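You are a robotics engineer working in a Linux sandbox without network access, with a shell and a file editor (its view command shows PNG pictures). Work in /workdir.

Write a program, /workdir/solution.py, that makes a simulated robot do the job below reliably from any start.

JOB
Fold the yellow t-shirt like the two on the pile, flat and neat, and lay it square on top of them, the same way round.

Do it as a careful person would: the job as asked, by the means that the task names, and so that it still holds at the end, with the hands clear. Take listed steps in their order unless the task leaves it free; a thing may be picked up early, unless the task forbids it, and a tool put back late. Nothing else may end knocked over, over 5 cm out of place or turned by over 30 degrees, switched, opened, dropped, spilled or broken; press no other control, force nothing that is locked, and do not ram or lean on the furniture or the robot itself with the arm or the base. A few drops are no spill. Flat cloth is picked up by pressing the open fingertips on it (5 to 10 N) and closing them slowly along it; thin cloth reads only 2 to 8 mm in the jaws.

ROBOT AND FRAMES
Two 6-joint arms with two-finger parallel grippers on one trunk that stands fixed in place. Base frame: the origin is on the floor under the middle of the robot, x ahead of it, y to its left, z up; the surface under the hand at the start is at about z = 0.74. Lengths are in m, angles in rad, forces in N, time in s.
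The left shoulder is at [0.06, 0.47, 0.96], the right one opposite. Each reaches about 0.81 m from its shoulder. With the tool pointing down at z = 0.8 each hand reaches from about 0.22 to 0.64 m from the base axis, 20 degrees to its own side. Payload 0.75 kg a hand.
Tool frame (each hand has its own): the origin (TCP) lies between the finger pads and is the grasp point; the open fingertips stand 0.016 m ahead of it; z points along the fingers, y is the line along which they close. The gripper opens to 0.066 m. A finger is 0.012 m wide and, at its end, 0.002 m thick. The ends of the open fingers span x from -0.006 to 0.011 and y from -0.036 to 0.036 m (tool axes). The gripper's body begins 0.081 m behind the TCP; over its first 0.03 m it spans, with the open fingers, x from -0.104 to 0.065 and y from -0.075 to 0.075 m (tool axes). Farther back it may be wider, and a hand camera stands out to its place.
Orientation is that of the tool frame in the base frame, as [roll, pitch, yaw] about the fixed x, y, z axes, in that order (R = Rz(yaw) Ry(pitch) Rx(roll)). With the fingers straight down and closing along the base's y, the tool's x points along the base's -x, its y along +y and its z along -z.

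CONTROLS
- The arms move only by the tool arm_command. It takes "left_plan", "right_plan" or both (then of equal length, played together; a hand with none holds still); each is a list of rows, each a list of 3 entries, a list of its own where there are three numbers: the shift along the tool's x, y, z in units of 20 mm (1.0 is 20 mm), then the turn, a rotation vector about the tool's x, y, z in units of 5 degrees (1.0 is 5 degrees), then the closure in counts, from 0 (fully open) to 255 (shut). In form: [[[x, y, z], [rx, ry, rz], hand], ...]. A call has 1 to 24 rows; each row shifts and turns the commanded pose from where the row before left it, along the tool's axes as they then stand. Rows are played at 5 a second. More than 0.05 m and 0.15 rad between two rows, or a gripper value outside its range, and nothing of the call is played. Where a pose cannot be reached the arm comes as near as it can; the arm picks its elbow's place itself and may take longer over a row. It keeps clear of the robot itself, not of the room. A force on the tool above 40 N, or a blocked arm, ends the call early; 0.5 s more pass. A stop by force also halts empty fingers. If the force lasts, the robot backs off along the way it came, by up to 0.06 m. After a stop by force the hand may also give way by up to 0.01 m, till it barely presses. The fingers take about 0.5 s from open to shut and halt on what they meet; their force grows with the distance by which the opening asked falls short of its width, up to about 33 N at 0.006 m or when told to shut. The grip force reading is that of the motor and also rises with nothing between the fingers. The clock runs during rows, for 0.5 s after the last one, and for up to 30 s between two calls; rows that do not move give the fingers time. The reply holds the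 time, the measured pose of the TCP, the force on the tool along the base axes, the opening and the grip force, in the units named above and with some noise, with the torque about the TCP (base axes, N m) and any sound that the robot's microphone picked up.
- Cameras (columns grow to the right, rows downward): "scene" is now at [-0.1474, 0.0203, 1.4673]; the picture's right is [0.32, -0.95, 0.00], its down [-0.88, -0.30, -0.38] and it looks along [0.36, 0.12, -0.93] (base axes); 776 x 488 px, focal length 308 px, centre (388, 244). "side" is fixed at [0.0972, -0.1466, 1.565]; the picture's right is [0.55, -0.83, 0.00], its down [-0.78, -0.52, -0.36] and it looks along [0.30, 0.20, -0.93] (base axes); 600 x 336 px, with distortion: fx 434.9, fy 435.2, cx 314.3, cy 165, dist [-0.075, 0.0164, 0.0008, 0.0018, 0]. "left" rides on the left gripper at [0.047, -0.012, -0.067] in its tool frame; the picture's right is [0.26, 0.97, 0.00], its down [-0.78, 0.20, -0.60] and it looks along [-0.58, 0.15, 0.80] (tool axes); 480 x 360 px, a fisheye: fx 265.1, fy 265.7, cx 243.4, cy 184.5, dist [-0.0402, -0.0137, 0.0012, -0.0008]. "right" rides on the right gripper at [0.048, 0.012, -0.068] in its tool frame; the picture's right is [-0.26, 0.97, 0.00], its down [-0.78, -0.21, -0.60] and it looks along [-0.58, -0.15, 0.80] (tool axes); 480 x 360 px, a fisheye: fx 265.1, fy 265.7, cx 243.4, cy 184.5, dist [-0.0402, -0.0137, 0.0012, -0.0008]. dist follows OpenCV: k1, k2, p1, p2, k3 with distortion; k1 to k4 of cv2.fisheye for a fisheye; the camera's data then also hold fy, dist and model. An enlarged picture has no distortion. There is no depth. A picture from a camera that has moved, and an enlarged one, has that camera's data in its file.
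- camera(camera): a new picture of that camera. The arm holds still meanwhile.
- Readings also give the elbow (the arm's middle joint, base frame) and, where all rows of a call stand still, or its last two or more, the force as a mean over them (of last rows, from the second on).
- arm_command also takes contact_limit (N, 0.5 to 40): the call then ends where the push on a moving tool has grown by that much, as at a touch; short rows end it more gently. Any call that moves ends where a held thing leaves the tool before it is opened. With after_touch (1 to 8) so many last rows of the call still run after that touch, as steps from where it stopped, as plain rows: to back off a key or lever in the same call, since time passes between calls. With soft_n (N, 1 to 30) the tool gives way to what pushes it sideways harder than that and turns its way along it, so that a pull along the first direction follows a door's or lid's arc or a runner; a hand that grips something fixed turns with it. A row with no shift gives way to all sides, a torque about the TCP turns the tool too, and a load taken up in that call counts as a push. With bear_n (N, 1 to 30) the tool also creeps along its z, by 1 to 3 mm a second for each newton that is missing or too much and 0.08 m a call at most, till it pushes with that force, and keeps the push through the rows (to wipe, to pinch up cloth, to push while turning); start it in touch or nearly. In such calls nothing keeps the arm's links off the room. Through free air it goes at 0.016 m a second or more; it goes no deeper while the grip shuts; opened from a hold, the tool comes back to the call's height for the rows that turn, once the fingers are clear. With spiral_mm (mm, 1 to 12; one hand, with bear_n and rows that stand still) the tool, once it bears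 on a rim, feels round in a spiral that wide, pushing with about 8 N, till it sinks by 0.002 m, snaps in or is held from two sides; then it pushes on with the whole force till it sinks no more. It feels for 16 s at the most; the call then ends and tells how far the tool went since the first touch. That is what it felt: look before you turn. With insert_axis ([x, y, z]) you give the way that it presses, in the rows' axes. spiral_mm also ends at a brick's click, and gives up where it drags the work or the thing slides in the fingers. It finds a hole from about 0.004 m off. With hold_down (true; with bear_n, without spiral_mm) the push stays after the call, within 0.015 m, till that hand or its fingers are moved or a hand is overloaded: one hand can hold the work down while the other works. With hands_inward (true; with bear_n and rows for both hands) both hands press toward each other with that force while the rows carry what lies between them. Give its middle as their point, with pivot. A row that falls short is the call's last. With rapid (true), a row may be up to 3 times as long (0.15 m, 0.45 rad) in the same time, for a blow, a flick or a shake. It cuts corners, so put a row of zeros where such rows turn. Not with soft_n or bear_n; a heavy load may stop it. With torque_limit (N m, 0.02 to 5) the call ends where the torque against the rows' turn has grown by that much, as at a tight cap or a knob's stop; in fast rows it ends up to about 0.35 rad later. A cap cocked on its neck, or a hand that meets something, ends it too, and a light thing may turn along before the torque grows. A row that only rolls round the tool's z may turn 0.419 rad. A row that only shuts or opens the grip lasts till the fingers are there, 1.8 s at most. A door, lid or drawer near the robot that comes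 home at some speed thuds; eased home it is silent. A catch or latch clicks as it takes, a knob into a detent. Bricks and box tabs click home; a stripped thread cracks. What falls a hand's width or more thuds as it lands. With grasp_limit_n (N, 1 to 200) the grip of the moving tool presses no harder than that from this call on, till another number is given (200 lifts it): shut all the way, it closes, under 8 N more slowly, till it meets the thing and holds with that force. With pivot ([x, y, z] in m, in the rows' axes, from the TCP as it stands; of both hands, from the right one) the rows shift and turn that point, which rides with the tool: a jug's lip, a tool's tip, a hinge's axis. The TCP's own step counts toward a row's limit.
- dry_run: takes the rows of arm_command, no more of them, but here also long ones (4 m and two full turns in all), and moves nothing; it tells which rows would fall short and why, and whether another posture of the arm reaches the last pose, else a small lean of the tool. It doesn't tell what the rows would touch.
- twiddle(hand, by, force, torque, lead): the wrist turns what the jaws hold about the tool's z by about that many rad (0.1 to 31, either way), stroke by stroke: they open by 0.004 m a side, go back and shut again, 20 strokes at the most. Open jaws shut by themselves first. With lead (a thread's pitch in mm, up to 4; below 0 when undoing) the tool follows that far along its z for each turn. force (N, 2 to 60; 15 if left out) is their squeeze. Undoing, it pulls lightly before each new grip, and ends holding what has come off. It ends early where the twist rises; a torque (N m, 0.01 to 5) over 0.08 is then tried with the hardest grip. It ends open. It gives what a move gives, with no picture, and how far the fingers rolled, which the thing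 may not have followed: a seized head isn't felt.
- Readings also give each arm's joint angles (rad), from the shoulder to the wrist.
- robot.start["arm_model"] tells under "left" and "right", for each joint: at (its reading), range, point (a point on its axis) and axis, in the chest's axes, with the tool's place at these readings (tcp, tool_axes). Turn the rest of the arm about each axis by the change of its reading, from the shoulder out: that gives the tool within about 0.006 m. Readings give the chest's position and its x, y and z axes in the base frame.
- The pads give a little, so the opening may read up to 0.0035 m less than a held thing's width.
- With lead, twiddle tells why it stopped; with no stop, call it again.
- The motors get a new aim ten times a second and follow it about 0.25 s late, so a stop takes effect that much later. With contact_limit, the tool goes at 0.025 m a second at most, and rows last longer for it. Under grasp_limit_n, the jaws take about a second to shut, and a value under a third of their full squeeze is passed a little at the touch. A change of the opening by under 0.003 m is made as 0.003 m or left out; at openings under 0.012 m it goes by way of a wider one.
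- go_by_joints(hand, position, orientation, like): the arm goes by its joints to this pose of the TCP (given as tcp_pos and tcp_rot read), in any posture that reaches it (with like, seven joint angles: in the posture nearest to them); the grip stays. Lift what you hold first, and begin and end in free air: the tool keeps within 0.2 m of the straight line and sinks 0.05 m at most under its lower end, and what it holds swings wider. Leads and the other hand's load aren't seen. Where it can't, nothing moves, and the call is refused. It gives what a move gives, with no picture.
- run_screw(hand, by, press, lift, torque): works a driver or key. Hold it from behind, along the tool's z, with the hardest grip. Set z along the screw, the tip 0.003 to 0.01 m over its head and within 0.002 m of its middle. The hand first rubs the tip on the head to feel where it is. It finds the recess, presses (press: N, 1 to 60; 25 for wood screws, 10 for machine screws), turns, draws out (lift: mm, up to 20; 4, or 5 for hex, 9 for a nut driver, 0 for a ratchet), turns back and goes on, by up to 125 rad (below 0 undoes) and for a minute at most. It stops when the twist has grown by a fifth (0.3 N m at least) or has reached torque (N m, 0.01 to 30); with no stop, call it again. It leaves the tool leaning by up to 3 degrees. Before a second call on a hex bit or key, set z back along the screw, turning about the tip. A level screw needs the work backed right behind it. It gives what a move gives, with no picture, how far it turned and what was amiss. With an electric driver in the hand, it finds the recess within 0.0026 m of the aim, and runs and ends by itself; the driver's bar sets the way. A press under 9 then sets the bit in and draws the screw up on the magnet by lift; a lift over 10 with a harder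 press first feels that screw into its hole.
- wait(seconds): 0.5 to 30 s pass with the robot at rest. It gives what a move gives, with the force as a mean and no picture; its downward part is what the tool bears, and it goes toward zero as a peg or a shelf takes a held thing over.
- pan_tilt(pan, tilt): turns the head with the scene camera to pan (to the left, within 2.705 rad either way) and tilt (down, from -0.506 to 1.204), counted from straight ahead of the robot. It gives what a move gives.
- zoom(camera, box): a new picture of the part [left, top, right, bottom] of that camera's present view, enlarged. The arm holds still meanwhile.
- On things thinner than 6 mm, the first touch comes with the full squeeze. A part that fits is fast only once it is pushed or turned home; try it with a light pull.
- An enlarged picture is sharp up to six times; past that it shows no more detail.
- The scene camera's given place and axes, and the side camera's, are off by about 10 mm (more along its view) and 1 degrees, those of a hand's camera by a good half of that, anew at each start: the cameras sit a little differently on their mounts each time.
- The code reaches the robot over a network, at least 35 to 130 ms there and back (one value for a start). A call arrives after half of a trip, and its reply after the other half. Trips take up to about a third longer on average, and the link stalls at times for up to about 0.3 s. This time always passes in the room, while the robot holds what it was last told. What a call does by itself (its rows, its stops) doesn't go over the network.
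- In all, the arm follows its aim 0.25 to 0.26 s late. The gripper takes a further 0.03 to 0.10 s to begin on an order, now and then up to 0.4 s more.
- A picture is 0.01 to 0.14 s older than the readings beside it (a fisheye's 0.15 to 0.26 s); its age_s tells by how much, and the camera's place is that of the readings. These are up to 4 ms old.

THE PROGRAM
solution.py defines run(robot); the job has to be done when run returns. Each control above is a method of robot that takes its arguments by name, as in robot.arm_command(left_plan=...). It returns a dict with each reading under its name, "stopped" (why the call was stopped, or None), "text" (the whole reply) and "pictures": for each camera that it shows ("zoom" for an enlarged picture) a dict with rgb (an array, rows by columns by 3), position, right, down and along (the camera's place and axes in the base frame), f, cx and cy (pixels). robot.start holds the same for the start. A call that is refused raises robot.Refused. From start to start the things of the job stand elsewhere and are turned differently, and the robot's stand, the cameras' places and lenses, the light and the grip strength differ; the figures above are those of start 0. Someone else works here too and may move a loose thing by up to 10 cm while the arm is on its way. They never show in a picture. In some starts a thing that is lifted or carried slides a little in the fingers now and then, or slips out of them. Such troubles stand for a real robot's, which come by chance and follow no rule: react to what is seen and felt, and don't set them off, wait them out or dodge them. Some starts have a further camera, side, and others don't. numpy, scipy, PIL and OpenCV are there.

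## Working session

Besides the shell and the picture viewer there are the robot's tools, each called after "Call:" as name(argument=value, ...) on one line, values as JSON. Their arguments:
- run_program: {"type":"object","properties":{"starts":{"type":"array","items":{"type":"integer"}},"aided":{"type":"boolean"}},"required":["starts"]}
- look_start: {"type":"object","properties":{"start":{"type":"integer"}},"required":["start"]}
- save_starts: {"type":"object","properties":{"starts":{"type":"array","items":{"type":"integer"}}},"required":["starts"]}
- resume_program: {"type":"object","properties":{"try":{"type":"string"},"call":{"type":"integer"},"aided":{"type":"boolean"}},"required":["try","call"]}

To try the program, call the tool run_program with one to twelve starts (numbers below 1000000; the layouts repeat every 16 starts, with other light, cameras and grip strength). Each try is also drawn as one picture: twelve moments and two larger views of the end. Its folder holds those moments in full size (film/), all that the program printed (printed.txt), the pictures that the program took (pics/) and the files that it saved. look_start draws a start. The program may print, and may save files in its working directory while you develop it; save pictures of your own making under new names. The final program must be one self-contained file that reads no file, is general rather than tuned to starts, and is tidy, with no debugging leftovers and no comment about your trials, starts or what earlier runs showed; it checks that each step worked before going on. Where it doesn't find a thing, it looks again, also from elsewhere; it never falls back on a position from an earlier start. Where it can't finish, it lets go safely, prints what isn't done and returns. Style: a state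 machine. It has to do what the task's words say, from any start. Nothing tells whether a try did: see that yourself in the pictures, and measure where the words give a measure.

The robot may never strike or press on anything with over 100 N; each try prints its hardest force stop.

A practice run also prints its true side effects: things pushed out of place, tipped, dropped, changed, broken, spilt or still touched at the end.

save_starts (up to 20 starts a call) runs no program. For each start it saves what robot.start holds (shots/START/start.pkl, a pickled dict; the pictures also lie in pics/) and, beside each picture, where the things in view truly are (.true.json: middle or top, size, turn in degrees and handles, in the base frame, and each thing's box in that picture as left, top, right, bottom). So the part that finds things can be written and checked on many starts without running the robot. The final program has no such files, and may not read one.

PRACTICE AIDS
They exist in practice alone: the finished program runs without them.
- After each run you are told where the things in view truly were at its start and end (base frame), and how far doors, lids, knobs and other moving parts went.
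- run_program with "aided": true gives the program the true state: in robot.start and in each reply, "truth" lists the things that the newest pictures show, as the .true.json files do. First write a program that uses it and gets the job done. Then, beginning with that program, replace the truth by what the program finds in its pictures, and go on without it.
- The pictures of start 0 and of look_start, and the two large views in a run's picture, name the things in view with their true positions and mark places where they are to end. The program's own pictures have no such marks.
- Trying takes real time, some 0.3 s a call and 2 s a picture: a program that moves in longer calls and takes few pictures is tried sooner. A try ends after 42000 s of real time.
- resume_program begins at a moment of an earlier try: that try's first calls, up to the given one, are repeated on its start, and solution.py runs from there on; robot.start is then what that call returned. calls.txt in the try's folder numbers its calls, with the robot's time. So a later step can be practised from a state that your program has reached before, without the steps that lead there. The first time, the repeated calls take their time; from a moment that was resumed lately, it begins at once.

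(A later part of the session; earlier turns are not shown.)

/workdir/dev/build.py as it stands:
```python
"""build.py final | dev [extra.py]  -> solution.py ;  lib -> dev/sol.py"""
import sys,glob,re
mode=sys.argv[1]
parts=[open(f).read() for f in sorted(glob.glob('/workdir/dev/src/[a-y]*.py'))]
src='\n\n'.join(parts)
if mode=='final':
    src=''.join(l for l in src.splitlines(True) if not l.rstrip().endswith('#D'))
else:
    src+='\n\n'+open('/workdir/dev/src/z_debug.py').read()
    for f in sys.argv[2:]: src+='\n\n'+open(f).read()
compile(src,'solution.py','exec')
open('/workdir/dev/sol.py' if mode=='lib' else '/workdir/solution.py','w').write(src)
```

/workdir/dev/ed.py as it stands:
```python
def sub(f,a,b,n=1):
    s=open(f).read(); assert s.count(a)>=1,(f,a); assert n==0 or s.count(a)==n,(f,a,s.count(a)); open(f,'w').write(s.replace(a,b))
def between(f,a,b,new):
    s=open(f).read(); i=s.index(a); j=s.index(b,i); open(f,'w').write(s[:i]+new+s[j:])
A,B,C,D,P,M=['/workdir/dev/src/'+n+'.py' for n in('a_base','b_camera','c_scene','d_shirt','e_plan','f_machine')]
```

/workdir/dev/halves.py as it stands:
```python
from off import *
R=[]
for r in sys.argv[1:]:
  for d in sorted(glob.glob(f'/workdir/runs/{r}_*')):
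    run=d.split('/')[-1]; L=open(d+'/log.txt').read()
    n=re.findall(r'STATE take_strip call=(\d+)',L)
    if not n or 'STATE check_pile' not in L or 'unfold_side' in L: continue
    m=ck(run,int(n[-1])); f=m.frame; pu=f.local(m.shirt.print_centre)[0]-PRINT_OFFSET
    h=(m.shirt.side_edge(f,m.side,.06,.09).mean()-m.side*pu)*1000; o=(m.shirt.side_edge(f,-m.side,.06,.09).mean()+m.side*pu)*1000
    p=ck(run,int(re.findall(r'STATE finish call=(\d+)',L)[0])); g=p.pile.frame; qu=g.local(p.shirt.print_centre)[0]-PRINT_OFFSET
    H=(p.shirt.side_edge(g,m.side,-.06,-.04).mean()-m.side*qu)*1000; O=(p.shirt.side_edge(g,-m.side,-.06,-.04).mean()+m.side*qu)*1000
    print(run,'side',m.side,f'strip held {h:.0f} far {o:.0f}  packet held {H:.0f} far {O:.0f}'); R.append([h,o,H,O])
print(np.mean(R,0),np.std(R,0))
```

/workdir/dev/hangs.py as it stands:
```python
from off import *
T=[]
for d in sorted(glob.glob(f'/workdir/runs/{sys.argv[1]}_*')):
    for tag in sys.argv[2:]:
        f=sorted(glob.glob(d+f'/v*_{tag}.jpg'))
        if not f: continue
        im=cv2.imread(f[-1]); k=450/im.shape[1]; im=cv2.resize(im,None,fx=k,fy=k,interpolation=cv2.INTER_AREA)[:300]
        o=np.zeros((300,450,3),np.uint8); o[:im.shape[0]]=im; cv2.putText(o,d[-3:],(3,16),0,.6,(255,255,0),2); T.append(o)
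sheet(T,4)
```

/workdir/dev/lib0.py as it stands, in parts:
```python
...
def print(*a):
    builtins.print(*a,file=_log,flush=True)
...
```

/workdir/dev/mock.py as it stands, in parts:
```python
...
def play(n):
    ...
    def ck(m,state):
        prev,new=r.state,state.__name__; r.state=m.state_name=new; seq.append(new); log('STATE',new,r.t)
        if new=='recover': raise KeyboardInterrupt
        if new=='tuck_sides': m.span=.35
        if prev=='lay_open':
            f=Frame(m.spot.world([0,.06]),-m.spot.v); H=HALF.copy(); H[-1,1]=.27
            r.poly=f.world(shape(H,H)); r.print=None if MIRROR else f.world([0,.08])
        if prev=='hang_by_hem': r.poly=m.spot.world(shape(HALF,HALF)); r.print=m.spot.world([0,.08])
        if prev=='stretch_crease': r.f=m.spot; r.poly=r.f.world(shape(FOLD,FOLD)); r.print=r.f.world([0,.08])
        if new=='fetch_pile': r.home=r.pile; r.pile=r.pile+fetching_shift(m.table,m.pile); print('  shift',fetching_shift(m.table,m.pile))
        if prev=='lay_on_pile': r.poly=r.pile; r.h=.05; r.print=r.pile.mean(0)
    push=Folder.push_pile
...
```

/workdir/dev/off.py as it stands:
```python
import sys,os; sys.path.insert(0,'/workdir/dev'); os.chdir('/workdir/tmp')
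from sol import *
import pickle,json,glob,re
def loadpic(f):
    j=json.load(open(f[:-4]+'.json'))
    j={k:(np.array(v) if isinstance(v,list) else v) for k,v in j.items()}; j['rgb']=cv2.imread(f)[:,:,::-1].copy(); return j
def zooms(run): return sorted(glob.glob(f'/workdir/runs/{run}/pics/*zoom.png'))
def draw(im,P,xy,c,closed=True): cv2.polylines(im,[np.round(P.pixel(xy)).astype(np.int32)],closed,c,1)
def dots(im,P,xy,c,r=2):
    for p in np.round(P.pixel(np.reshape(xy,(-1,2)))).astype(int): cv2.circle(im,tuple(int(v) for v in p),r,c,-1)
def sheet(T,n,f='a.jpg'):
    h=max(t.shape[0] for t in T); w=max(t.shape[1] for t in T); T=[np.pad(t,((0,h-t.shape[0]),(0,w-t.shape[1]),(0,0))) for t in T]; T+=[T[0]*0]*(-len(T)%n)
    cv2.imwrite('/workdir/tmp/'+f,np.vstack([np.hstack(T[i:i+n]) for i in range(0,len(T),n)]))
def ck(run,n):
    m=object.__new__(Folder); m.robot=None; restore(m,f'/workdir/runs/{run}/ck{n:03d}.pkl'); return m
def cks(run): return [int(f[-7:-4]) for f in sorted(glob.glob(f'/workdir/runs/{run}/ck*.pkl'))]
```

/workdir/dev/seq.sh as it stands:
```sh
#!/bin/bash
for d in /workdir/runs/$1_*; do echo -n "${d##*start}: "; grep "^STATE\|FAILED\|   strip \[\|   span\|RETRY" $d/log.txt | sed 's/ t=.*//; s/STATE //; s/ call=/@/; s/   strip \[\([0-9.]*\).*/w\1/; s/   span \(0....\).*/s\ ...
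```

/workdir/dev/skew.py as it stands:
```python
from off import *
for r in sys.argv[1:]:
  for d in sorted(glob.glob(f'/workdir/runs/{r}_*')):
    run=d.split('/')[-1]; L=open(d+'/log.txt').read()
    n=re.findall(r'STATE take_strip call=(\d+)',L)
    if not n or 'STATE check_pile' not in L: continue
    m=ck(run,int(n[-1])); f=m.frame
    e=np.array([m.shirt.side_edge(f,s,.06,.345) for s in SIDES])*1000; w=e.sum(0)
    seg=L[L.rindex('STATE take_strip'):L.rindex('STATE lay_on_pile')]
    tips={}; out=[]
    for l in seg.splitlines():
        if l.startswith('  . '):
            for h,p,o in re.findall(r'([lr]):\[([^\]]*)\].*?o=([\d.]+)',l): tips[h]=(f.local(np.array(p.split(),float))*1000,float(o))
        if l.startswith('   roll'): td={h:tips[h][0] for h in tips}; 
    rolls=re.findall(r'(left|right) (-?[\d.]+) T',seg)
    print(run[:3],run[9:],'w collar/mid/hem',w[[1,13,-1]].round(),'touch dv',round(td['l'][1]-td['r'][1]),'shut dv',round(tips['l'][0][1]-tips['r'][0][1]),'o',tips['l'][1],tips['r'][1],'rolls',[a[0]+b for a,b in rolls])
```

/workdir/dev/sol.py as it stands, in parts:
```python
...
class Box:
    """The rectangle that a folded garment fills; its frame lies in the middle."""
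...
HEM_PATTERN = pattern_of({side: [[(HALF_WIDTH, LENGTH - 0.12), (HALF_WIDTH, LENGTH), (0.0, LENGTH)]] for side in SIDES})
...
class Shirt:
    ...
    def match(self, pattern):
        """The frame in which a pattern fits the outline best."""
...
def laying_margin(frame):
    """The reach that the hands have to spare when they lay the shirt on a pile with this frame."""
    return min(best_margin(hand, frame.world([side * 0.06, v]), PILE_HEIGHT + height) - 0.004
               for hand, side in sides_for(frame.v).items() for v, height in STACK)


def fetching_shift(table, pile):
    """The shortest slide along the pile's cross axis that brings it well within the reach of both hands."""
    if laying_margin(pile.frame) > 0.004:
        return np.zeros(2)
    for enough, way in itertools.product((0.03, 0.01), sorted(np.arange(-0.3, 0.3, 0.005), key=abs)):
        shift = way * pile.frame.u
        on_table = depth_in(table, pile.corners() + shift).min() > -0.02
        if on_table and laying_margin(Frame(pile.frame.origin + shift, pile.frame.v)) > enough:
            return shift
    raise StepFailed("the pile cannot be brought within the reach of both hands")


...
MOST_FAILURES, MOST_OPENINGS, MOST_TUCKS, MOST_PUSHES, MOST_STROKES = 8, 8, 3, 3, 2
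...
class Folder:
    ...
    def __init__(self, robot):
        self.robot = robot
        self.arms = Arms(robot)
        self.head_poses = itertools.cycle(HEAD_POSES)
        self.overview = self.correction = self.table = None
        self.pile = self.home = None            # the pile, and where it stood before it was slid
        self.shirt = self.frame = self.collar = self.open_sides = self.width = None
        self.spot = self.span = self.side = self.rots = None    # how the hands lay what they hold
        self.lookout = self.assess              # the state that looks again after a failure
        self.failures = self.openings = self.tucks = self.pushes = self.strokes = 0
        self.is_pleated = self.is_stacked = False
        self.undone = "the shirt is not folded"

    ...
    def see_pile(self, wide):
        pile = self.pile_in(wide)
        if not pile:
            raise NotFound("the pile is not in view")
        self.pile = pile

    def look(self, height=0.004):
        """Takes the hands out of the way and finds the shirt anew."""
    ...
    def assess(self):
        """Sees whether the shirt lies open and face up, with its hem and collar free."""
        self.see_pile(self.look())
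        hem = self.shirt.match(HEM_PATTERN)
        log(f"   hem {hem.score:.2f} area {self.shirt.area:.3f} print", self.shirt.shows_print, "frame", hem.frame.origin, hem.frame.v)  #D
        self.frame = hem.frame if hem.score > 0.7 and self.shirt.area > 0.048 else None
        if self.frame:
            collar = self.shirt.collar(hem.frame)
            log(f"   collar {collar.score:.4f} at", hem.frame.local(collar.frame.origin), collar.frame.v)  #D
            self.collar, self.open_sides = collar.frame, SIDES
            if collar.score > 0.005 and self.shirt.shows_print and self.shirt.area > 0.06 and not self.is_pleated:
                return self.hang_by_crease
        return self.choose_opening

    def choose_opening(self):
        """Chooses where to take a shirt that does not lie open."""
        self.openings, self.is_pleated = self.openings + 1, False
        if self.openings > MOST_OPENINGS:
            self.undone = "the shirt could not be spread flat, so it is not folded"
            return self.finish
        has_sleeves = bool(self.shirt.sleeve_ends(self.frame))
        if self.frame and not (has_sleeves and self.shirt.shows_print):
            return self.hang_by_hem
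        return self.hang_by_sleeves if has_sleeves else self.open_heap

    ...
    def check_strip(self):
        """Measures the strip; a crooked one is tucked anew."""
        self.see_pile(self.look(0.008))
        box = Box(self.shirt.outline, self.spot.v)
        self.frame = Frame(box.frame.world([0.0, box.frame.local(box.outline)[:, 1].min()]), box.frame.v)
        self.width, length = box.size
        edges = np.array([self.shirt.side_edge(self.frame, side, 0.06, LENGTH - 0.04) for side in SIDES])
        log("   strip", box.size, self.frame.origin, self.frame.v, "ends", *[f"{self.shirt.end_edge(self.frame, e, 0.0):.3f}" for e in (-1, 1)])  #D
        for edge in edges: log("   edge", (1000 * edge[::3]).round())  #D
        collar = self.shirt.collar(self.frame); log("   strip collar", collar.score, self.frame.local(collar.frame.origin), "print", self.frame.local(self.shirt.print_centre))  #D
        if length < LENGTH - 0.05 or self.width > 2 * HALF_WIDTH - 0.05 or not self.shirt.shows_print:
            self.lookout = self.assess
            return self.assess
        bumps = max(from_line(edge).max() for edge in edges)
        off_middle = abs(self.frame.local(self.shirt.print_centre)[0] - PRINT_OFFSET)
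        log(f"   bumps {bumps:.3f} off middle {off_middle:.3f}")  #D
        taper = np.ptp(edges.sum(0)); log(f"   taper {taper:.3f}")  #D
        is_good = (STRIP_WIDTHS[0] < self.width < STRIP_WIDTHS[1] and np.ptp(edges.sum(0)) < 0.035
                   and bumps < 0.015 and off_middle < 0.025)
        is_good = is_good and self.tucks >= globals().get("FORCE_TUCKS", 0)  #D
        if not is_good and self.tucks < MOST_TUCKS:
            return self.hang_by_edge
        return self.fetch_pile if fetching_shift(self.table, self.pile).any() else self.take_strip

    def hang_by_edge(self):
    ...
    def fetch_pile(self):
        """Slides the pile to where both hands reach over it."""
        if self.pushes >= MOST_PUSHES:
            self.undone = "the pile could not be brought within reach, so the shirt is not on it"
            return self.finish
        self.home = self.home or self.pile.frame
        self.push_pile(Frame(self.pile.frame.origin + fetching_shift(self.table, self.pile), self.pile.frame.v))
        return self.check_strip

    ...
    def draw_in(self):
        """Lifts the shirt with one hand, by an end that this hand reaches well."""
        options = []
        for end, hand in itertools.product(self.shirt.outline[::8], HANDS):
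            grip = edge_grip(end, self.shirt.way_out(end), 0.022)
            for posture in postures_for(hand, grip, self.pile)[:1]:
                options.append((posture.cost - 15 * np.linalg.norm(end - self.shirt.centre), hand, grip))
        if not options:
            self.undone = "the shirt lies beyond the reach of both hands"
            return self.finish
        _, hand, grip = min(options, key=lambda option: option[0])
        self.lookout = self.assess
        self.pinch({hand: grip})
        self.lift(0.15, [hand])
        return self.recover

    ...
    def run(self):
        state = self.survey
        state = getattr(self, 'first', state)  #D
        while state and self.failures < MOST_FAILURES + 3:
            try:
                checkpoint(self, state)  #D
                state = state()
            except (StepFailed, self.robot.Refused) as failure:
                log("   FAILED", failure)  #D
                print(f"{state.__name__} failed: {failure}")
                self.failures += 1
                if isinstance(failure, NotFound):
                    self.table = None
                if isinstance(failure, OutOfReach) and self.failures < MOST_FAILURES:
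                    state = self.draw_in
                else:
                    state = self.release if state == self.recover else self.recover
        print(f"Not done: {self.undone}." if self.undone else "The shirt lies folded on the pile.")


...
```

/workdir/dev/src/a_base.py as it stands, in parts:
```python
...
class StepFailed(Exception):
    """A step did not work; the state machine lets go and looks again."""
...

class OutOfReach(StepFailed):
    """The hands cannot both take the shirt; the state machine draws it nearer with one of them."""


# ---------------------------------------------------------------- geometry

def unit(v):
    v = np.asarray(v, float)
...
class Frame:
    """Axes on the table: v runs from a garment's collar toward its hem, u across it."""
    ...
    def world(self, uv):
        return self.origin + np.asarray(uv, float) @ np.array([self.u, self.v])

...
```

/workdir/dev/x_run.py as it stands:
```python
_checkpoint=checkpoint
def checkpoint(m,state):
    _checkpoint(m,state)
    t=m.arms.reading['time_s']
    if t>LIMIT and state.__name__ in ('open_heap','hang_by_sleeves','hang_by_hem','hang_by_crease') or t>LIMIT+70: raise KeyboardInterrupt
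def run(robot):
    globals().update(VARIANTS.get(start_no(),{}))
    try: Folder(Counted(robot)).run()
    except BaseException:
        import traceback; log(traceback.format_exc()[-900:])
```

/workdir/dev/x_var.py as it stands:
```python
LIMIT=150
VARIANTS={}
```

View /workdir/runs/064_start170/film.png

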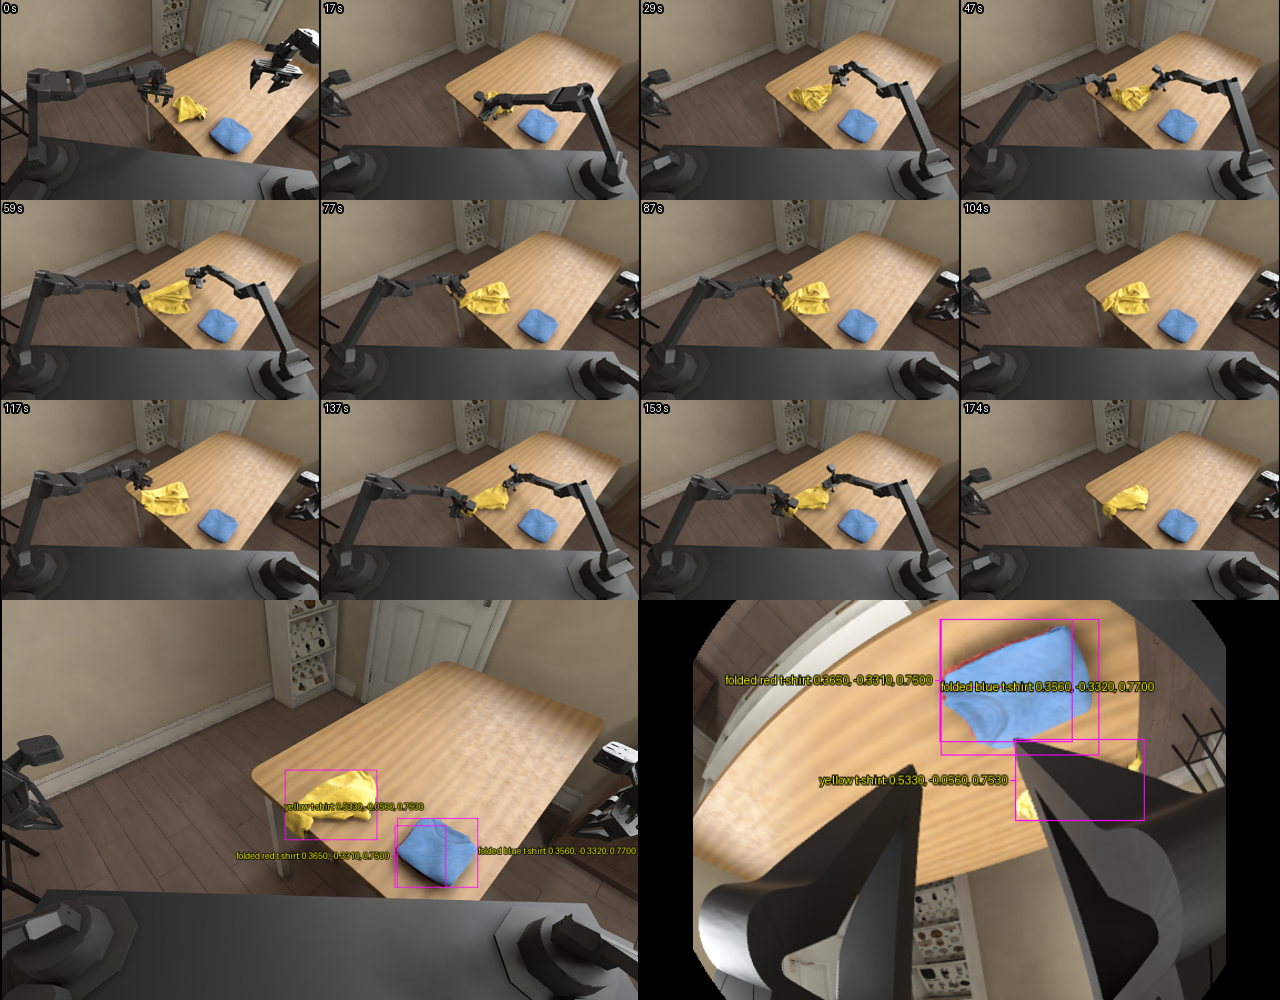

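```bash
cd /workdir/dev; cat > e1.py <<'E'
from ed import *
sub(A,'''class OutOfReach(StepFailed):
    """The hands cannot both take the shirt; the state machine draws it nearer with one of them."""
''','''class OutOfReach(StepFailed):
    """The hands cannot both take the shirt; the state machine draws it nearer with one of them."""


class GiveUp(Exception):
    """Trying again would not help; the state machine ends, and this tells what is not done."""
''')
sub(P,'''itertools.product((0.03, 0.01), sorted''','''itertools.product((0.03, 0.01, 0.0, -0.01, -0.02), sorted''')
sub(P,'''    raise StepFailed("the pile cannot be brought within the reach of both hands")''','''    raise GiveUp("the pile cannot be slid to where both hands reach it, so the shirt is not on it")''')
sub(M,'''        if self.openings > MOST_OPENINGS:
            self.undone = "the shirt could not be spread flat, so it is not folded"
            return self.finish
''','''        if self.openings > MOST_OPENINGS:
            raise GiveUp("the shirt could not be spread flat, so it is not folded")
''')
sub(M,'''        if self.pushes >= MOST_PUSHES:
            self.undone = "the pile could not be brought within reach, so the shirt is not on it"
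            return self.finish
        self.home = self.home or self.pile.frame
''','''        self.home = self.home or self.pile.frame
''')
sub(M,'''        return self.fetch_pile if fetching_shift(self.table, self.pile).any() else self.take_strip
''','''        if self.pushes < MOST_PUSHES and np.linalg.norm(fetching_shift(self.table, self.pile)) > 0.01:
            return self.fetch_pile
        return self.take_strip
''')
sub(M,'''            self.undone = "the shirt lies beyond the reach of both hands"
            return self.finish
''','''            raise GiveUp("the shirt lies beyond the reach of both hands, so it is not folded")
''')
sub(M,'''        self.see_pile(self.look())
        hem = self.shirt.match(HEM_PATTERN)
''','''        self.see_pile(self.look())
        self.shift = fetching_shift(self.table, self.pile)
        hem = self.shirt.match(HEM_PATTERN)
''')
sub(M,'''                state = state()
''','''                state = state()
            except GiveUp as reason:
                self.undone, state = str(reason), self.finish
''')
E
python3 e1.py; grep -n "fetching_shift\|pile_shift" src/*.py; python3 build.py lib x_par.py; python3 - <<'E'
from off import *
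L=pickle.load(open('layouts.pkl','rb'))
for n,(t,p,h) in L.items():
    b=Box(p,[-1,0])
    try: s=fetching_shift(t,b); print(n,b.frame.origin.round(2),b.frame.v.round(2),f'{laying_margin(b.frame):.3f}',s.round(3),f'{laying_margin(Frame(b.frame.origin+s,b.frame.v)):.3f}')
    except GiveUp: print(n,'give up',max(laying_margin(Frame(b.frame.origin+w*b.frame.u,b.frame.v)) for w in np.arange(-.4,.4,.01)))
E
```

```text
src/e_plan.py:100:        self.pile_shift = np.zeros(2)
src/e_plan.py:121:        corners = cv2.convexHull(np.float32(np.vstack([corners, corners + self.pile_shift])))[:, 0]
src/e_plan.py:155:def fetching_shift(table, pile):
src/e_plan.py:170:    spots.pile_shift = fetching_shift(table, pile)
src/f_machine.py:266:        self.shift = fetching_shift(self.table, self.pile)
src/f_machine.py:445:        if self.pushes < MOST_PUSHES and np.linalg.norm(fetching_shift(self.table, self.pile)) > 0.01:
src/f_machine.py:484:        self.push_pile(Frame(self.pile.frame.origin + fetching_shift(self.table, self.pile), self.pile.frame.v))
0 [ 0.36 -0.25] [-0.99  0.13] 0.018 [0. 0.] 0.018
1 [ 0.5  -0.32] [-0.97 -0.26] -0.077 [-0.031  0.116] 0.033
2 [ 0.54 -0.18] [-0.96 -0.29] 0.010 [0. 0.] 0.010
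3 [ 0.34 -0.3 ] [-0.98 -0.19] 0.022 [0. 0.] 0.022
4 [ 0.4  -0.24] [-1.    0.03] 0.007 [0. 0.] 0.007
5 [ 0.4  -0.28] [-1.    0.01] -0.015 [0.    0.055] 0.030
6 [ 0.4  -0.19] [-0.97  0.22] 0.028 [0. 0.] 0.028
7 [ 0.42 -0.45] [-1.    0.09] -0.183 [0.024 0.274] 0.031
8 [ 0.42 -0.14] [-0.95  0.32] 0.041 [0. 0.] 0.041
9 [ 0.38 -0.29] [-0.98 -0.21] 0.012 [0. 0.] 0.012
10 give up -0.04865445373606747
11 [ 0.34 -0.28] [-0.97  0.22] -0.019 [0.016 0.068] 0.031
12 [ 0.45 -0.28] [-0.99 -0.16] -0.028 [-0.011  0.069] 0.034
13 [ 0.35 -0.27] [-0.95 -0.31] 0.036 [0. 0.] 0.036
14 [ 0.45 -0.24] [-0.98 -0.17] 0.011 [0. 0.] 0.011
15 [ 0.44 -0.14] [-0.99 -0.12] 0.088 [0. 0.] 0.088
```

```bash
cd /workdir/dev; cat > e1.py <<'E'
from ed import *
sub(M,'''        self.shift = fetching_shift(self.table, self.pile)
''','')
sub(M,'''        self.pile = pile

''','''        self.pile, self.shift = pile, fetching_shift(self.table, pile)

''')
sub(M,'''        if self.pushes < MOST_PUSHES and np.linalg.norm(fetching_shift(self.table, self.pile)) > 0.01:
            return self.fetch_pile
        return self.take_strip
''','''        return self.fetch_pile if np.linalg.norm(self.shift) > 0.01 and self.pushes < MOST_PUSHES else self.take_strip
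''')
sub(M,'self.pile.frame.origin + fetching_shift(self.table, self.pile), self','self.pile.frame.origin + self.shift, self')
sub(M,'''        self.pile = self.home = None            # the pile, and where it stood before it was slid''','''        self.pile = self.shift = self.home = None   # the pile, how it is to be slid, and where it stood before''')
sub('mock.py',"        if prev=='lay_on_pile': r.poly=r.pile;","        if prev=='lay_on_pile': B=Box(r.pile,[-1,0]).frame; r.poly=B.world([(-.08,.1),(.08,.1),(.105,-.1),(-.105,-.1)]);")
E
python3 e1.py; python3 build.py lib x_par.py; python3 mock.py 1 2 3 7 8 10 11 13 15 2>&1 | grep -v shift | cut -c1-330
```

```text
Not done: the shirt on the pile is not folded neatly.
1 t=187 reach 0.0001 gap -0.001 lay_op assess hang_b stretc tuck_s check_ fetch_ check_ take_s lay_on flatte check_ square check_ square check_ finish return finish {('pile', 'return_pile', 'right'): np.float64(0.012)} [0.65 0.06] [-1.  0.]
Not done: the shirt on the pile is not folded neatly.
2 t=172 reach 0.0001 gap -0.005 lay_op assess hang_b stretc tuck_s check_ take_s lay_on flatte check_ square check_ square check_ finish {} [0.68 0.13] [-1.  0.]
Not done: the shirt on the pile is not folded neatly.
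3 t=162 reach 0.0000 gap -0.001 lay_op assess hang_b stretc tuck_s check_ take_s lay_on flatte check_ square check_ square check_ finish {} [0.65 0.11] [-1.  0.]
Not done: the shirt on the pile is not folded neatly.
7 t=192 reach 0.0000 gap -0.001 lay_op assess hang_b stretc tuck_s check_ fetch_ check_ take_s lay_on flatte check_ square check_ square check_ finish return finish {('pile', 'return_pile', 'right'): np.float64(0.01)} [0.66 0.07] [-1.  0.]
Not done: the shirt on the pile is not folded neatly.
8 t=164 reach 0.0001 gap -0.001 lay_op assess hang_b stretc tuck_s check_ take_s lay_on flatte check_ square check_ square check_ finish {} [0.65 0.11] [-1.  0.]
Not done: the pile cannot be slid to where both hands reach it, so the shirt is not on it.
10 t=13 reach 0.0482 gap 0.081  {} [0. 0.] [1. 0.]
Not done: the shirt on the pile is not folded neatly.
11 t=184 reach 0.0000 gap -0.001 lay_op assess hang_b stretc tuck_s check_ fetch_ check_ take_s lay_on flatte check_ square check_ square check_ finish return finish {('pile', 'return_pile', 'right'): np.float64(0.012)} [0.65 0.11] [-1.  0.]
Not done: the shirt on the pile is not folded neatly.
13 t=162 reach 0.0001 gap -0.001 lay_op assess hang_b stretc tuck_s check_ take_s lay_on flatte check_ square check_ square check_ finish {} [0.65 0.11] [-1.  0.]
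Not done: the shirt on the pile is not folded neatly.
15 t=164 reach 0.0000 gap -0.003 lay_op assess hang_b stretc tuck_s check_ take_s lay_on flatte check_ square check_ square check_ finish {('pile', 'open_heap', 'right'): np.float64(0.004)} [0.65 0.13] [-1.  0.]
```

```bash
cd /workdir; python3 dev/build.py dev dev/x_par.py dev/x_var.py dev/x_run.py; cp -r dev/src dev/src_069
```

```text
(no output)
```

Call:
run_program(starts=[176,177,178,179,180,181,182,183,184,185,186,187])

```text
start 176: the program ran to its end; ended at 151 s after 115 calls; force stops 0; side effects: none; picture: runs/069_start176/film.png
truly, at the start (base frame, m): yellow t-shirt middle [0.369, -0.062, 0.763], its own corners (two of the hem, then the upper outer ends) [[0.282, -0.093, 0.742], [0.359, -0.142, 0.755], [0.434, -0.143, 0.752], [0.322, 0.035, 0.741]], the middle of its top edge [0.479, -0.083, 0.755], 24% lying open; folded blue t-shirt middle [0.355, -0.246, 0.77], turned -97.0 degrees; folded red t-shirt middle [0.36, -0.241, 0.75], turned -100.0 degrees
truly, at the end (base frame, m): yellow t-shirt middle [0.335, -0.273, 0.794], its own corners (two of the hem, then the upper outer ends) [[0.422, -0.247, 0.786], [0.393, -0.316, 0.804], [0.409, -0.267, 0.789], [0.383, -0.302, 0.79]], the middle of its top edge [0.437, -0.299, 0.787], 29% lying open; folded blue t-shirt middle [0.345, -0.275, 0.77], turned -104.0 degrees; folded red t-shirt middle [0.36, -0.243, 0.75], turned -100.0 degrees
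Not done: the shirt on the pile is not folded neatly.

start 177: the program ran to its end; ended at 150 s after 99 calls; force stops 0; side effects: none; picture: runs/069_start177/film.png
truly, at the start (base frame, m): yellow t-shirt middle [0.421, -0.038, 0.763], its own corners (two of the hem, then the upper outer ends) [[0.33, -0.032, 0.742], [0.38, -0.108, 0.755], [0.449, -0.139, 0.752], [0.416, 0.069, 0.741]], the middle of its top edge [0.514, -0.102, 0.755], 23% lying open; folded blue t-shirt middle [0.505, -0.319, 0.77], turned -74.0 degrees; folded red t-shirt middle [0.509, -0.309, 0.75], turned -77.0 degrees
truly, at the end (base frame, m): yellow t-shirt middle [0.486, -0.323, 0.798], its own corners (two of the hem, then the upper outer ends) [[0.529, -0.283, 0.809], [0.546, -0.321, 0.804], [0.538, -0.298, 0.807], [0.527, -0.375, 0.808]], the middle of its top edge [0.568, -0.284, 0.782], 26% lying open; folded blue t-shirt middle [0.508, -0.322, 0.77], turned -78.0 degrees; folded red t-shirt middle [0.512, -0.317, 0.75], turned -78.0 degrees
The shirt lies folded on the pile.

start 178: the program ran to its end; ended at 128 s after 87 calls; force stops 0; side effects: none; picture: runs/069_start178/film.png
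truly, at the start (base frame, m): yellow t-shirt middle [0.468, 0.116, 0.763], its own corners (two of the hem, then the upper outer ends) [[0.377, 0.11, 0.742], [0.437, 0.041, 0.755], [0.509, 0.02, 0.752], [0.449, 0.222, 0.741]], the middle of its top edge [0.568, 0.065, 0.755], 24% lying open; folded blue t-shirt middle [0.538, -0.18, 0.77], turned -74.0 degrees; folded red t-shirt middle [0.541, -0.17, 0.75], turned -77.0 degrees
truly, at the end (base frame, m): yellow t-shirt middle [0.525, -0.173, 0.795], its own corners (two of the hem, then the upper outer ends) [[0.566, -0.136, 0.787], [0.584, -0.206, 0.79], [0.588, -0.141, 0.79], [0.577, -0.164, 0.782]], the middle of its top edge [0.635, -0.14, 0.778], 31% lying open
The shirt lies folded on the pile.

start 179: the program ran to its end; ended at 149 s after 110 calls; force stops 1, the hardest at 40 N; side effects: none; picture: runs/069_start179/film.png
truly, at the start (base frame, m): yellow t-shirt middle [0.335, 0.007, 0.763], its own corners (two of the hem, then the upper outer ends) [[0.244, 0.0, 0.742], [0.305, -0.068, 0.755], [0.377, -0.089, 0.752], [0.315, 0.112, 0.741]], the middle of its top edge [0.436, -0.042, 0.755], 24% lying open; folded blue t-shirt middle [0.345, -0.295, 0.77], turned -80.0 degrees; folded red t-shirt middle [0.349, -0.286, 0.75], turned -83.0 degrees
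truly, at the end (base frame, m): yellow t-shirt middle [0.484, 0.153, 0.747], its own corners (two of the hem, then the upper outer ends) [[0.32, 0.305, 0.742], [0.317, 0.01, 0.748], [0.533, -0.053, 0.749], [0.489, 0.348, 0.752]], the middle of its top edge [0.628, 0.16, 0.742], 78% lying open; folded blue t-shirt middle [0.345, -0.295, 0.77], turned -80.0 degrees; folded red t-shirt middle [0.349, -0.286, 0.75], turned -83.0 degrees
hang_by_crease failed: the shirt was moved
hang_by_crease failed: the shirt was moved
hang_by_crease failed: the shirt was moved
hang_by_crease failed: the shirt was moved
hang_by_crease failed: the shirt was moved
hang_by_crease failed: the shirt was moved
hang_by_crease failed: the shirt was moved
hang_by_crease failed: the shirt was moved
Not done: the shirt is not folded.

start 180: the program ran to its end; ended at 119 s after 89 calls; force stops 0; side effects: none; picture: runs/069_start180/film.png
truly, at the start (base frame, m): yellow t-shirt middle [0.391, -0.001, 0.763], its own corners (two of the hem, then the upper outer ends) [[0.3, -0.007, 0.742], [0.36, -0.076, 0.755], [0.432, -0.097, 0.752], [0.372, 0.105, 0.741]], the middle of its top edge [0.491, -0.052, 0.755], 24% lying open; folded blue t-shirt middle [0.399, -0.245, 0.77], turned -92.0 degrees; folded red t-shirt middle [0.404, -0.24, 0.75], turned -95.0 degrees
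truly, at the end (base frame, m): yellow t-shirt middle [0.38, -0.238, 0.796], its own corners (two of the hem, then the upper outer ends) [[0.43, -0.192, 0.787], [0.442, -0.257, 0.799], [0.435, -0.207, 0.794], [0.41, -0.202, 0.791]], the middle of its top edge [0.492, -0.251, 0.782], 30% lying open; folded blue t-shirt middle [0.399, -0.245, 0.77], turned -92.0 degrees; folded red t-shirt middle [0.404, -0.24, 0.75], turned -95.0 degrees
The shirt lies folded on the pile.

start 181: the program ran to its end; ended at 162 s after 117 calls; force stops 0; side effects: none; picture: runs/069_start181/film.png
truly, at the start (base frame, m): yellow t-shirt middle [0.442, 0.005, 0.763], its own corners (two of the hem, then the upper outer ends) [[0.364, -0.043, 0.742], [0.45, -0.075, 0.755], [0.523, -0.06, 0.751], [0.375, 0.089, 0.741]], the middle of its top edge [0.554, 0.009, 0.755], 24% lying open; folded blue t-shirt middle [0.397, -0.277, 0.77], turned -92.0 degrees; folded red t-shirt middle [0.403, -0.272, 0.75], turned -94.0 degrees
truly, at the end (base frame, m): yellow t-shirt middle [0.392, -0.281, 0.796], its own corners (two of the hem, then the upper outer ends) [[0.448, -0.239, 0.795], [0.459, -0.327, 0.786], [0.464, -0.265, 0.782], [0.423, -0.29, 0.786]], the middle of its top edge [0.493, -0.286, 0.782], 28% lying open; folded blue t-shirt middle [0.4, -0.283, 0.77], turned -89.0 degrees; folded red t-shirt middle [0.407, -0.283, 0.75], turned -90.0 degrees
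Not done: the shirt on the pile is not folded neatly.

start 182: the program ran to its end; ended at 136 s after 102 calls; force stops 0; side effects: none; picture: runs/069_start182/film.png
truly, at the start (base frame, m): yellow t-shirt middle [0.414, 0.078, 0.763], its own corners (two of the hem, then the upper outer ends) [[0.341, 0.023, 0.742], [0.429, -0.002, 0.755], [0.501, 0.02, 0.751], [0.341, 0.156, 0.741]], the middle of its top edge [0.526, 0.091, 0.755], 24% lying open; folded blue t-shirt middle [0.403, -0.187, 0.77], turned -103.0 degrees; folded red t-shirt middle [0.407, -0.183, 0.75], turned -106.0 degrees
truly, at the end (base frame, m): yellow t-shirt middle [0.379, -0.193, 0.794], its own corners (two of the hem, then the upper outer ends) [[0.463, -0.157, 0.795], [0.426, -0.256, 0.788], [0.457, -0.186, 0.794], [0.42, -0.205, 0.786]], the middle of its top edge [0.479, -0.229, 0.782], 30% lying open; folded blue t-shirt middle [0.393, -0.203, 0.77], turned -109.0 degrees
Not done: the shirt on the pile is not folded neatly.

start 183: the program ran to its end; ended at 183 s after 137 calls; force stops 1, the hardest at 44 N; side effects: none; picture: runs/069_start183/film.png
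truly, at the start (base frame, m): yellow t-shirt middle [0.396, -0.179, 0.763], its own corners (two of the hem, then the upper outer ends) [[0.31, -0.211, 0.742], [0.388, -0.259, 0.755], [0.463, -0.259, 0.752], [0.348, -0.083, 0.741]], the middle of its top edge [0.507, -0.198, 0.755], 24% lying open; folded blue t-shirt middle [0.415, -0.45, 0.77], turned -96.0 degrees; folded red t-shirt middle [0.42, -0.445, 0.75], turned -99.0 degrees
truly, at the end (base frame, m): yellow t-shirt middle [0.506, 0.003, 0.749], its own corners (two of the hem, then the upper outer ends) [[0.54, 0.225, 0.745], [0.442, 0.053, 0.755], [0.488, -0.2, 0.751], [0.353, 0.1, 0.748]], the middle of its top edge [0.45, -0.118, 0.742], 52% lying open; folded blue t-shirt middle [0.415, -0.45, 0.77], turned -96.0 degrees; folded red t-shirt middle [0.42, -0.445, 0.75], turned -99.0 degrees
hang_by_sleeves failed: the left hand holds no cloth

start 184: the program ran to its end; ended at 122 s after 90 calls; force stops 0; side effects: none; picture: runs/069_start184/film.png
truly, at the start (base frame, m): yellow t-shirt middle [0.359, 0.119, 0.763], its own corners (two of the hem, then the upper outer ends) [[0.277, 0.079, 0.742], [0.359, 0.038, 0.755], [0.434, 0.045, 0.752], [0.302, 0.21, 0.741]], the middle of its top edge [0.472, 0.11, 0.755], 24% lying open; folded blue t-shirt middle [0.418, -0.145, 0.77], turned -108.0 degrees; folded red t-shirt middle [0.422, -0.142, 0.75], turned -111.0 degrees
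truly, at the end (base frame, m): yellow t-shirt middle [0.418, -0.142, 0.796], its own corners (two of the hem, then the upper outer ends) [[0.478, -0.125, 0.786], [0.466, -0.229, 0.785], [0.465, -0.12, 0.813], [0.463, -0.156, 0.784]], the middle of its top edge [0.513, -0.189, 0.776], 29% lying open
The shirt lies folded on the pile.

start 185: the program ran to its end; ended at 132 s after 99 calls; force stops 0; side effects: none; picture: runs/069_start185/film.png
truly, at the start (base frame, m): yellow t-shirt middle [0.379, -0.071, 0.763], its own corners (two of the hem, then the upper outer ends) [[0.293, -0.102, 0.742], [0.37, -0.151, 0.755], [0.445, -0.151, 0.752], [0.331, 0.025, 0.741]], the middle of its top edge [0.489, -0.091, 0.755], 24% lying open; folded blue t-shirt middle [0.375, -0.293, 0.77], turned -79.0 degrees; folded red t-shirt middle [0.379, -0.283, 0.75], turned -81.0 degrees
truly, at the end (base frame, m): yellow t-shirt middle [0.361, -0.297, 0.793], its own corners (two of the hem, then the upper outer ends) [[0.407, -0.217, 0.791], [0.433, -0.323, 0.801], [0.404, -0.255, 0.796], [0.408, -0.26, 0.789]], the middle of its top edge [0.474, -0.299, 0.783], 31% lying open; folded blue t-shirt middle [0.375, -0.297, 0.77], turned -79.0 degrees; folded red t-shirt middle [0.379, -0.287, 0.75], turned -82.0 degrees
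The shirt lies folded on the pile.

start 186: the program ran to its end; ended at 14 s after 13 calls; force stops 0; side effects: none; picture: runs/069_start186/film.png
truly, at the start (base frame, m): yellow t-shirt middle [0.506, -0.108, 0.763], its own corners (two of the hem, then the upper outer ends) [[0.456, -0.032, 0.742], [0.426, -0.118, 0.755], [0.444, -0.191, 0.751], [0.589, -0.039, 0.741]], the middle of its top edge [0.513, -0.22, 0.755], 24% lying open; folded blue t-shirt middle [0.356, -0.332, 0.77], turned -130.0 degrees; folded red t-shirt middle [0.365, -0.331, 0.75], turned -133.0 degrees
truly, at the end (base frame, m): yellow t-shirt middle [0.506, -0.108, 0.763], its own corners (two of the hem, then the upper outer ends) [[0.456, -0.032, 0.742], [0.426, -0.118, 0.755], [0.444, -0.191, 0.751], [0.589, -0.039, 0.741]], the middle of its top edge [0.513, -0.22, 0.755], 24% lying open; folded blue t-shirt middle [0.356, -0.332, 0.77], turned -130.0 degrees; folded red t-shirt middle [0.365, -0.331, 0.75], turned -133.0 degrees
Not done: the pile cannot be slid to where both hands reach it, so the shirt is not on it.

start 187: the program ran to its end; ended at 157 s after 117 calls; force stops 0; side effects: none; picture: runs/069_start187/film.png
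truly, at the start (base frame, m): yellow t-shirt middle [0.419, 0.001, 0.763], its own corners (two of the hem, then the upper outer ends) [[0.33, 0.018, 0.742], [0.371, -0.063, 0.755], [0.435, -0.102, 0.752], [0.428, 0.108, 0.741]], the middle of its top edge [0.504, -0.073, 0.755], 24% lying open; folded blue t-shirt middle [0.34, -0.284, 0.77], turned -104.0 degrees; folded red t-shirt middle [0.344, -0.281, 0.75], turned -106.0 degrees
truly, at the end (base frame, m): yellow t-shirt middle [0.324, -0.296, 0.795], its own corners (two of the hem, then the upper outer ends) [[0.403, -0.286, 0.789], [0.355, -0.362, 0.797], [0.384, -0.282, 0.806], [0.384, -0.315, 0.784]], the middle of its top edge [0.428, -0.327, 0.782], 30% lying open; folded blue t-shirt middle [0.338, -0.301, 0.77], turned -107.0 degrees; folded red t-shirt middle [0.347, -0.291, 0.75], turned -105.0 degrees
The shirt lies folded on the pile.
```

```bash
cd /workdir; dev/seq.sh 069; cd dev; python3 shape.py 069; for s in 176 177 178 180 181 182 184 185 187; do echo $s; grep -h "flares" ../runs/069_start$s/log.txt | cut -c1-170; done
```

```text
176: assess@8 open_heap@12 draw_off_pile@12 assess@20 open_heap@24 spread@30 s0.388 lay_open@38 assess@40 hang_by_crease@44 stretch_crease@50 s0.351 check_strip@61 w0.167 take_strip@65 lay_on_pile@71 flatten@81 check_pile@88 square_up@93 check_pile@103 square_up@106 check_pile@111 
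177: assess@8 open_heap@12 spread@18 s0.385 lay_open@26 assess@28 hang_by_crease@32 R['left'] stretch_crease@44 s0.338 check_strip@54 w0.166 fetch_pile@58 check_strip@61 w0.166 take_strip@65 lay_on_pile@70 flatten@80 check_pile@89 return_pile@92 
178: assess@8 open_heap@12 spread@18 s0.388 lay_open@26 assess@28 hang_by_crease@32 stretch_crease@38 s0.336 check_strip@48 w0.166 take_strip@52 lay_on_pile@58 flatten@68 check_pile@75 square_up@78 check_pile@83 
179: assess@8 open_heap@12 spread@19 s0.387 lay_open@27 assess@29 hang_by_crease@33 !the shirt was moved! recover@35 assess@39 hang_by_crease@43 !the shirt was moved! recover@45 assess@49 hang_by_crease@53 !the shirt was moved! recover@55 assess@59 hang_by_crease@63 !the shirt was moved! recover@65 assess@69 hang_by_crease@73 !the shirt was moved! recover@75 assess@79 hang_by_crease@83 !the shirt was moved! recover@85 assess@89 hang_by_crease@93 !the shirt was moved! recover@95 assess@99 hang_by_crease@103 !the shirt was moved! recover@105 
180: assess@8 open_heap@12 spread@18 s0.387 lay_open@26 assess@28 hang_by_crease@32 stretch_crease@38 s0.336 check_strip@48 w0.17 take_strip@52 lay_on_pile@58 flatten@68 check_pile@77 square_up@80 check_pile@85 
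181: assess@8 open_heap@12 spread@18 s0.388 lay_open@26 assess@28 hang_by_crease@32 stretch_crease@38 s0.348 check_strip@49 w0.164 fetch_pile@53 check_strip@56 w0.164 take_strip@60 R['left', 'right'] lay_on_pile@72 flatten@82 check_pile@91 square_up@94 check_pile@99 square_up@102 check_pile@107 return_pile@110 
182: assess@8 open_heap@12 spread@18 s0.390 lay_open@26 assess@28 hang_by_crease@32 stretch_crease@38 s0.349 check_strip@49 w0.173 take_strip@53 lay_on_pile@59 flatten@69 check_pile@80 square_up@85 check_pile@90 square_up@93 check_pile@98 
183: assess@8 open_heap@12 spread@18 s0.386 lay_open@26 assess@28 hang_by_crease@32 R['right'] stretch_crease@44 drop_crease@49 assess@51 open_heap@55 spread@61 s0.389 lay_open@65 assess@67 open_heap@71 spread@78 s0.393 lay_open@81 assess@83 open_heap@87 R['left'] spread@102 s0.395 lay_open@105 assess@107 hang_by_sleeves@111 R['left'] !the left hand holds no cloth! recover@129 assess@133 open_heap@137 
184: assess@8 open_heap@12 spread@18 s0.387 lay_open@26 assess@28 hang_by_crease@32 stretch_crease@38 s0.349 check_strip@49 w0.172 take_strip@53 R['left'] lay_on_pile@65 flatten@75 check_pile@84 
185: assess@8 open_heap@12 draw_off_pile@12 assess@20 open_heap@24 spread@30 s0.387 lay_open@38 assess@40 hang_by_crease@44 stretch_crease@50 s0.336 check_strip@60 w0.172 take_strip@64 lay_on_pile@70 flatten@80 check_pile@87 square_up@90 check_pile@95 
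186: assess@8 
187: assess@8 open_heap@12 spread@18 s0.387 lay_open@26 assess@28 hang_by_crease@32 stretch_crease@38 s0.338 check_strip@48 w0.17 fetch_pile@52 check_strip@55 w0.17 take_strip@59 lay_on_pile@65 flatten@75 check_pile@84 square_up@89 check_pile@99 square_up@102 check_pile@107 return_pile@110 
069 176 strip 0.167 u -62 122 v -94 117 size 184x211 minrect 184x211 fill 0.84 median w 173 fold w 163 out 5 7
069 177 strip 0.166 u -85 79 v -89 112 size 164x201 minrect 164x200 fill 0.88 median w 160 fold w 159 out 2 2
069 178 strip 0.166 u -100 84 v -97 104 size 184x201 minrect 185x199 fill 0.87 median w 173 fold w 168 out 4 4
069 180 strip 0.17 u -102 80 v -96 112 size 182x208 minrect 182x207 fill 0.86 median w 172 fold w 168 out 8 2
069 181 strip 0.164 u -93 97 v -97 106 size 190x203 minrect 180x210 fill 0.83 median w 174 fold w 164 out 4 15
069 182 strip 0.173 u -80 105 v -86 122 size 184x208 minrect 182x206 fill 0.86 median w 172 fold w 165 out 2 8
069 184 strip 0.172 u -87 85 v -101 100 size 172x201 minrect 170x201 fill 0.89 median w 166 fold w 167 out 1 5
069 185 strip 0.172 u -102 92 v -97 111 size 194x208 minrect 193x208 fill 0.88 median w 190 fold w 188 out 3 1
069 187 strip 0.17 u -76 104 v -95 115 size 179x210 minrect 181x207 fill 0.83 median w 166 fold w 163 out 8 6
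176
   flares [ 0.086 -0.055  0.014] [ 0.079 -0.05   0.019]
   flares [ 0.095 -0.05   0.04 ] [ 0.065 -0.045 -0.004]
   flares [ 0.095 -0.06   0.029] [ 0.065 -0.045 -0.003]
177
   flares [ 0.078 -0.01   0.004] [ 0.084 -0.01   0.002]
178
   flares [ 0.073 -0.045  0.009] [ 0.095 -0.04   0.016]
   flares [ 0.076 -0.045  0.01 ] [ 0.095 -0.035  0.006]
180
   flares [ 0.077 -0.008  0.004] [ 0.091 -0.015  0.016]
   flares [ 0.076 -0.017  0.005] [ 0.091 -0.005  0.011]
181
   flares [ 0.08  -0.055  0.023] [0.088 0.01  0.004]
   flares [ 0.081 -0.055  0.018] [0.088 0.006 0.004]
   flares [ 0.079 -0.065  0.02 ] [ 0.088 -0.005  0.005]
182
   flares [0.095 0.    0.01 ] [ 0.083 -0.035  0.015]
   flares [0.095 0.01  0.029] [ 0.069 -0.011  0.003]
   flares [ 0.086 -0.05   0.019] [ 0.078 -0.001  0.001]
184
   flares [ 0.08  -0.055  0.006] [ 0.087 -0.005  0.   ]
185
   flares [ 0.089 -0.005  0.001] [ 0.095 -0.005  0.014]
   flares [ 0.092 -0.005  0.001] [0.095 0.005 0.008]
187
   flares [ 0.091 -0.01   0.013] [ 0.083 -0.05   0.014]
   flares [ 0.095 -0.02   0.019] [ 0.068 -0.04   0.007]
   flares [ 0.095 -0.045  0.009] [ 0.068 -0.04   0.008]
```

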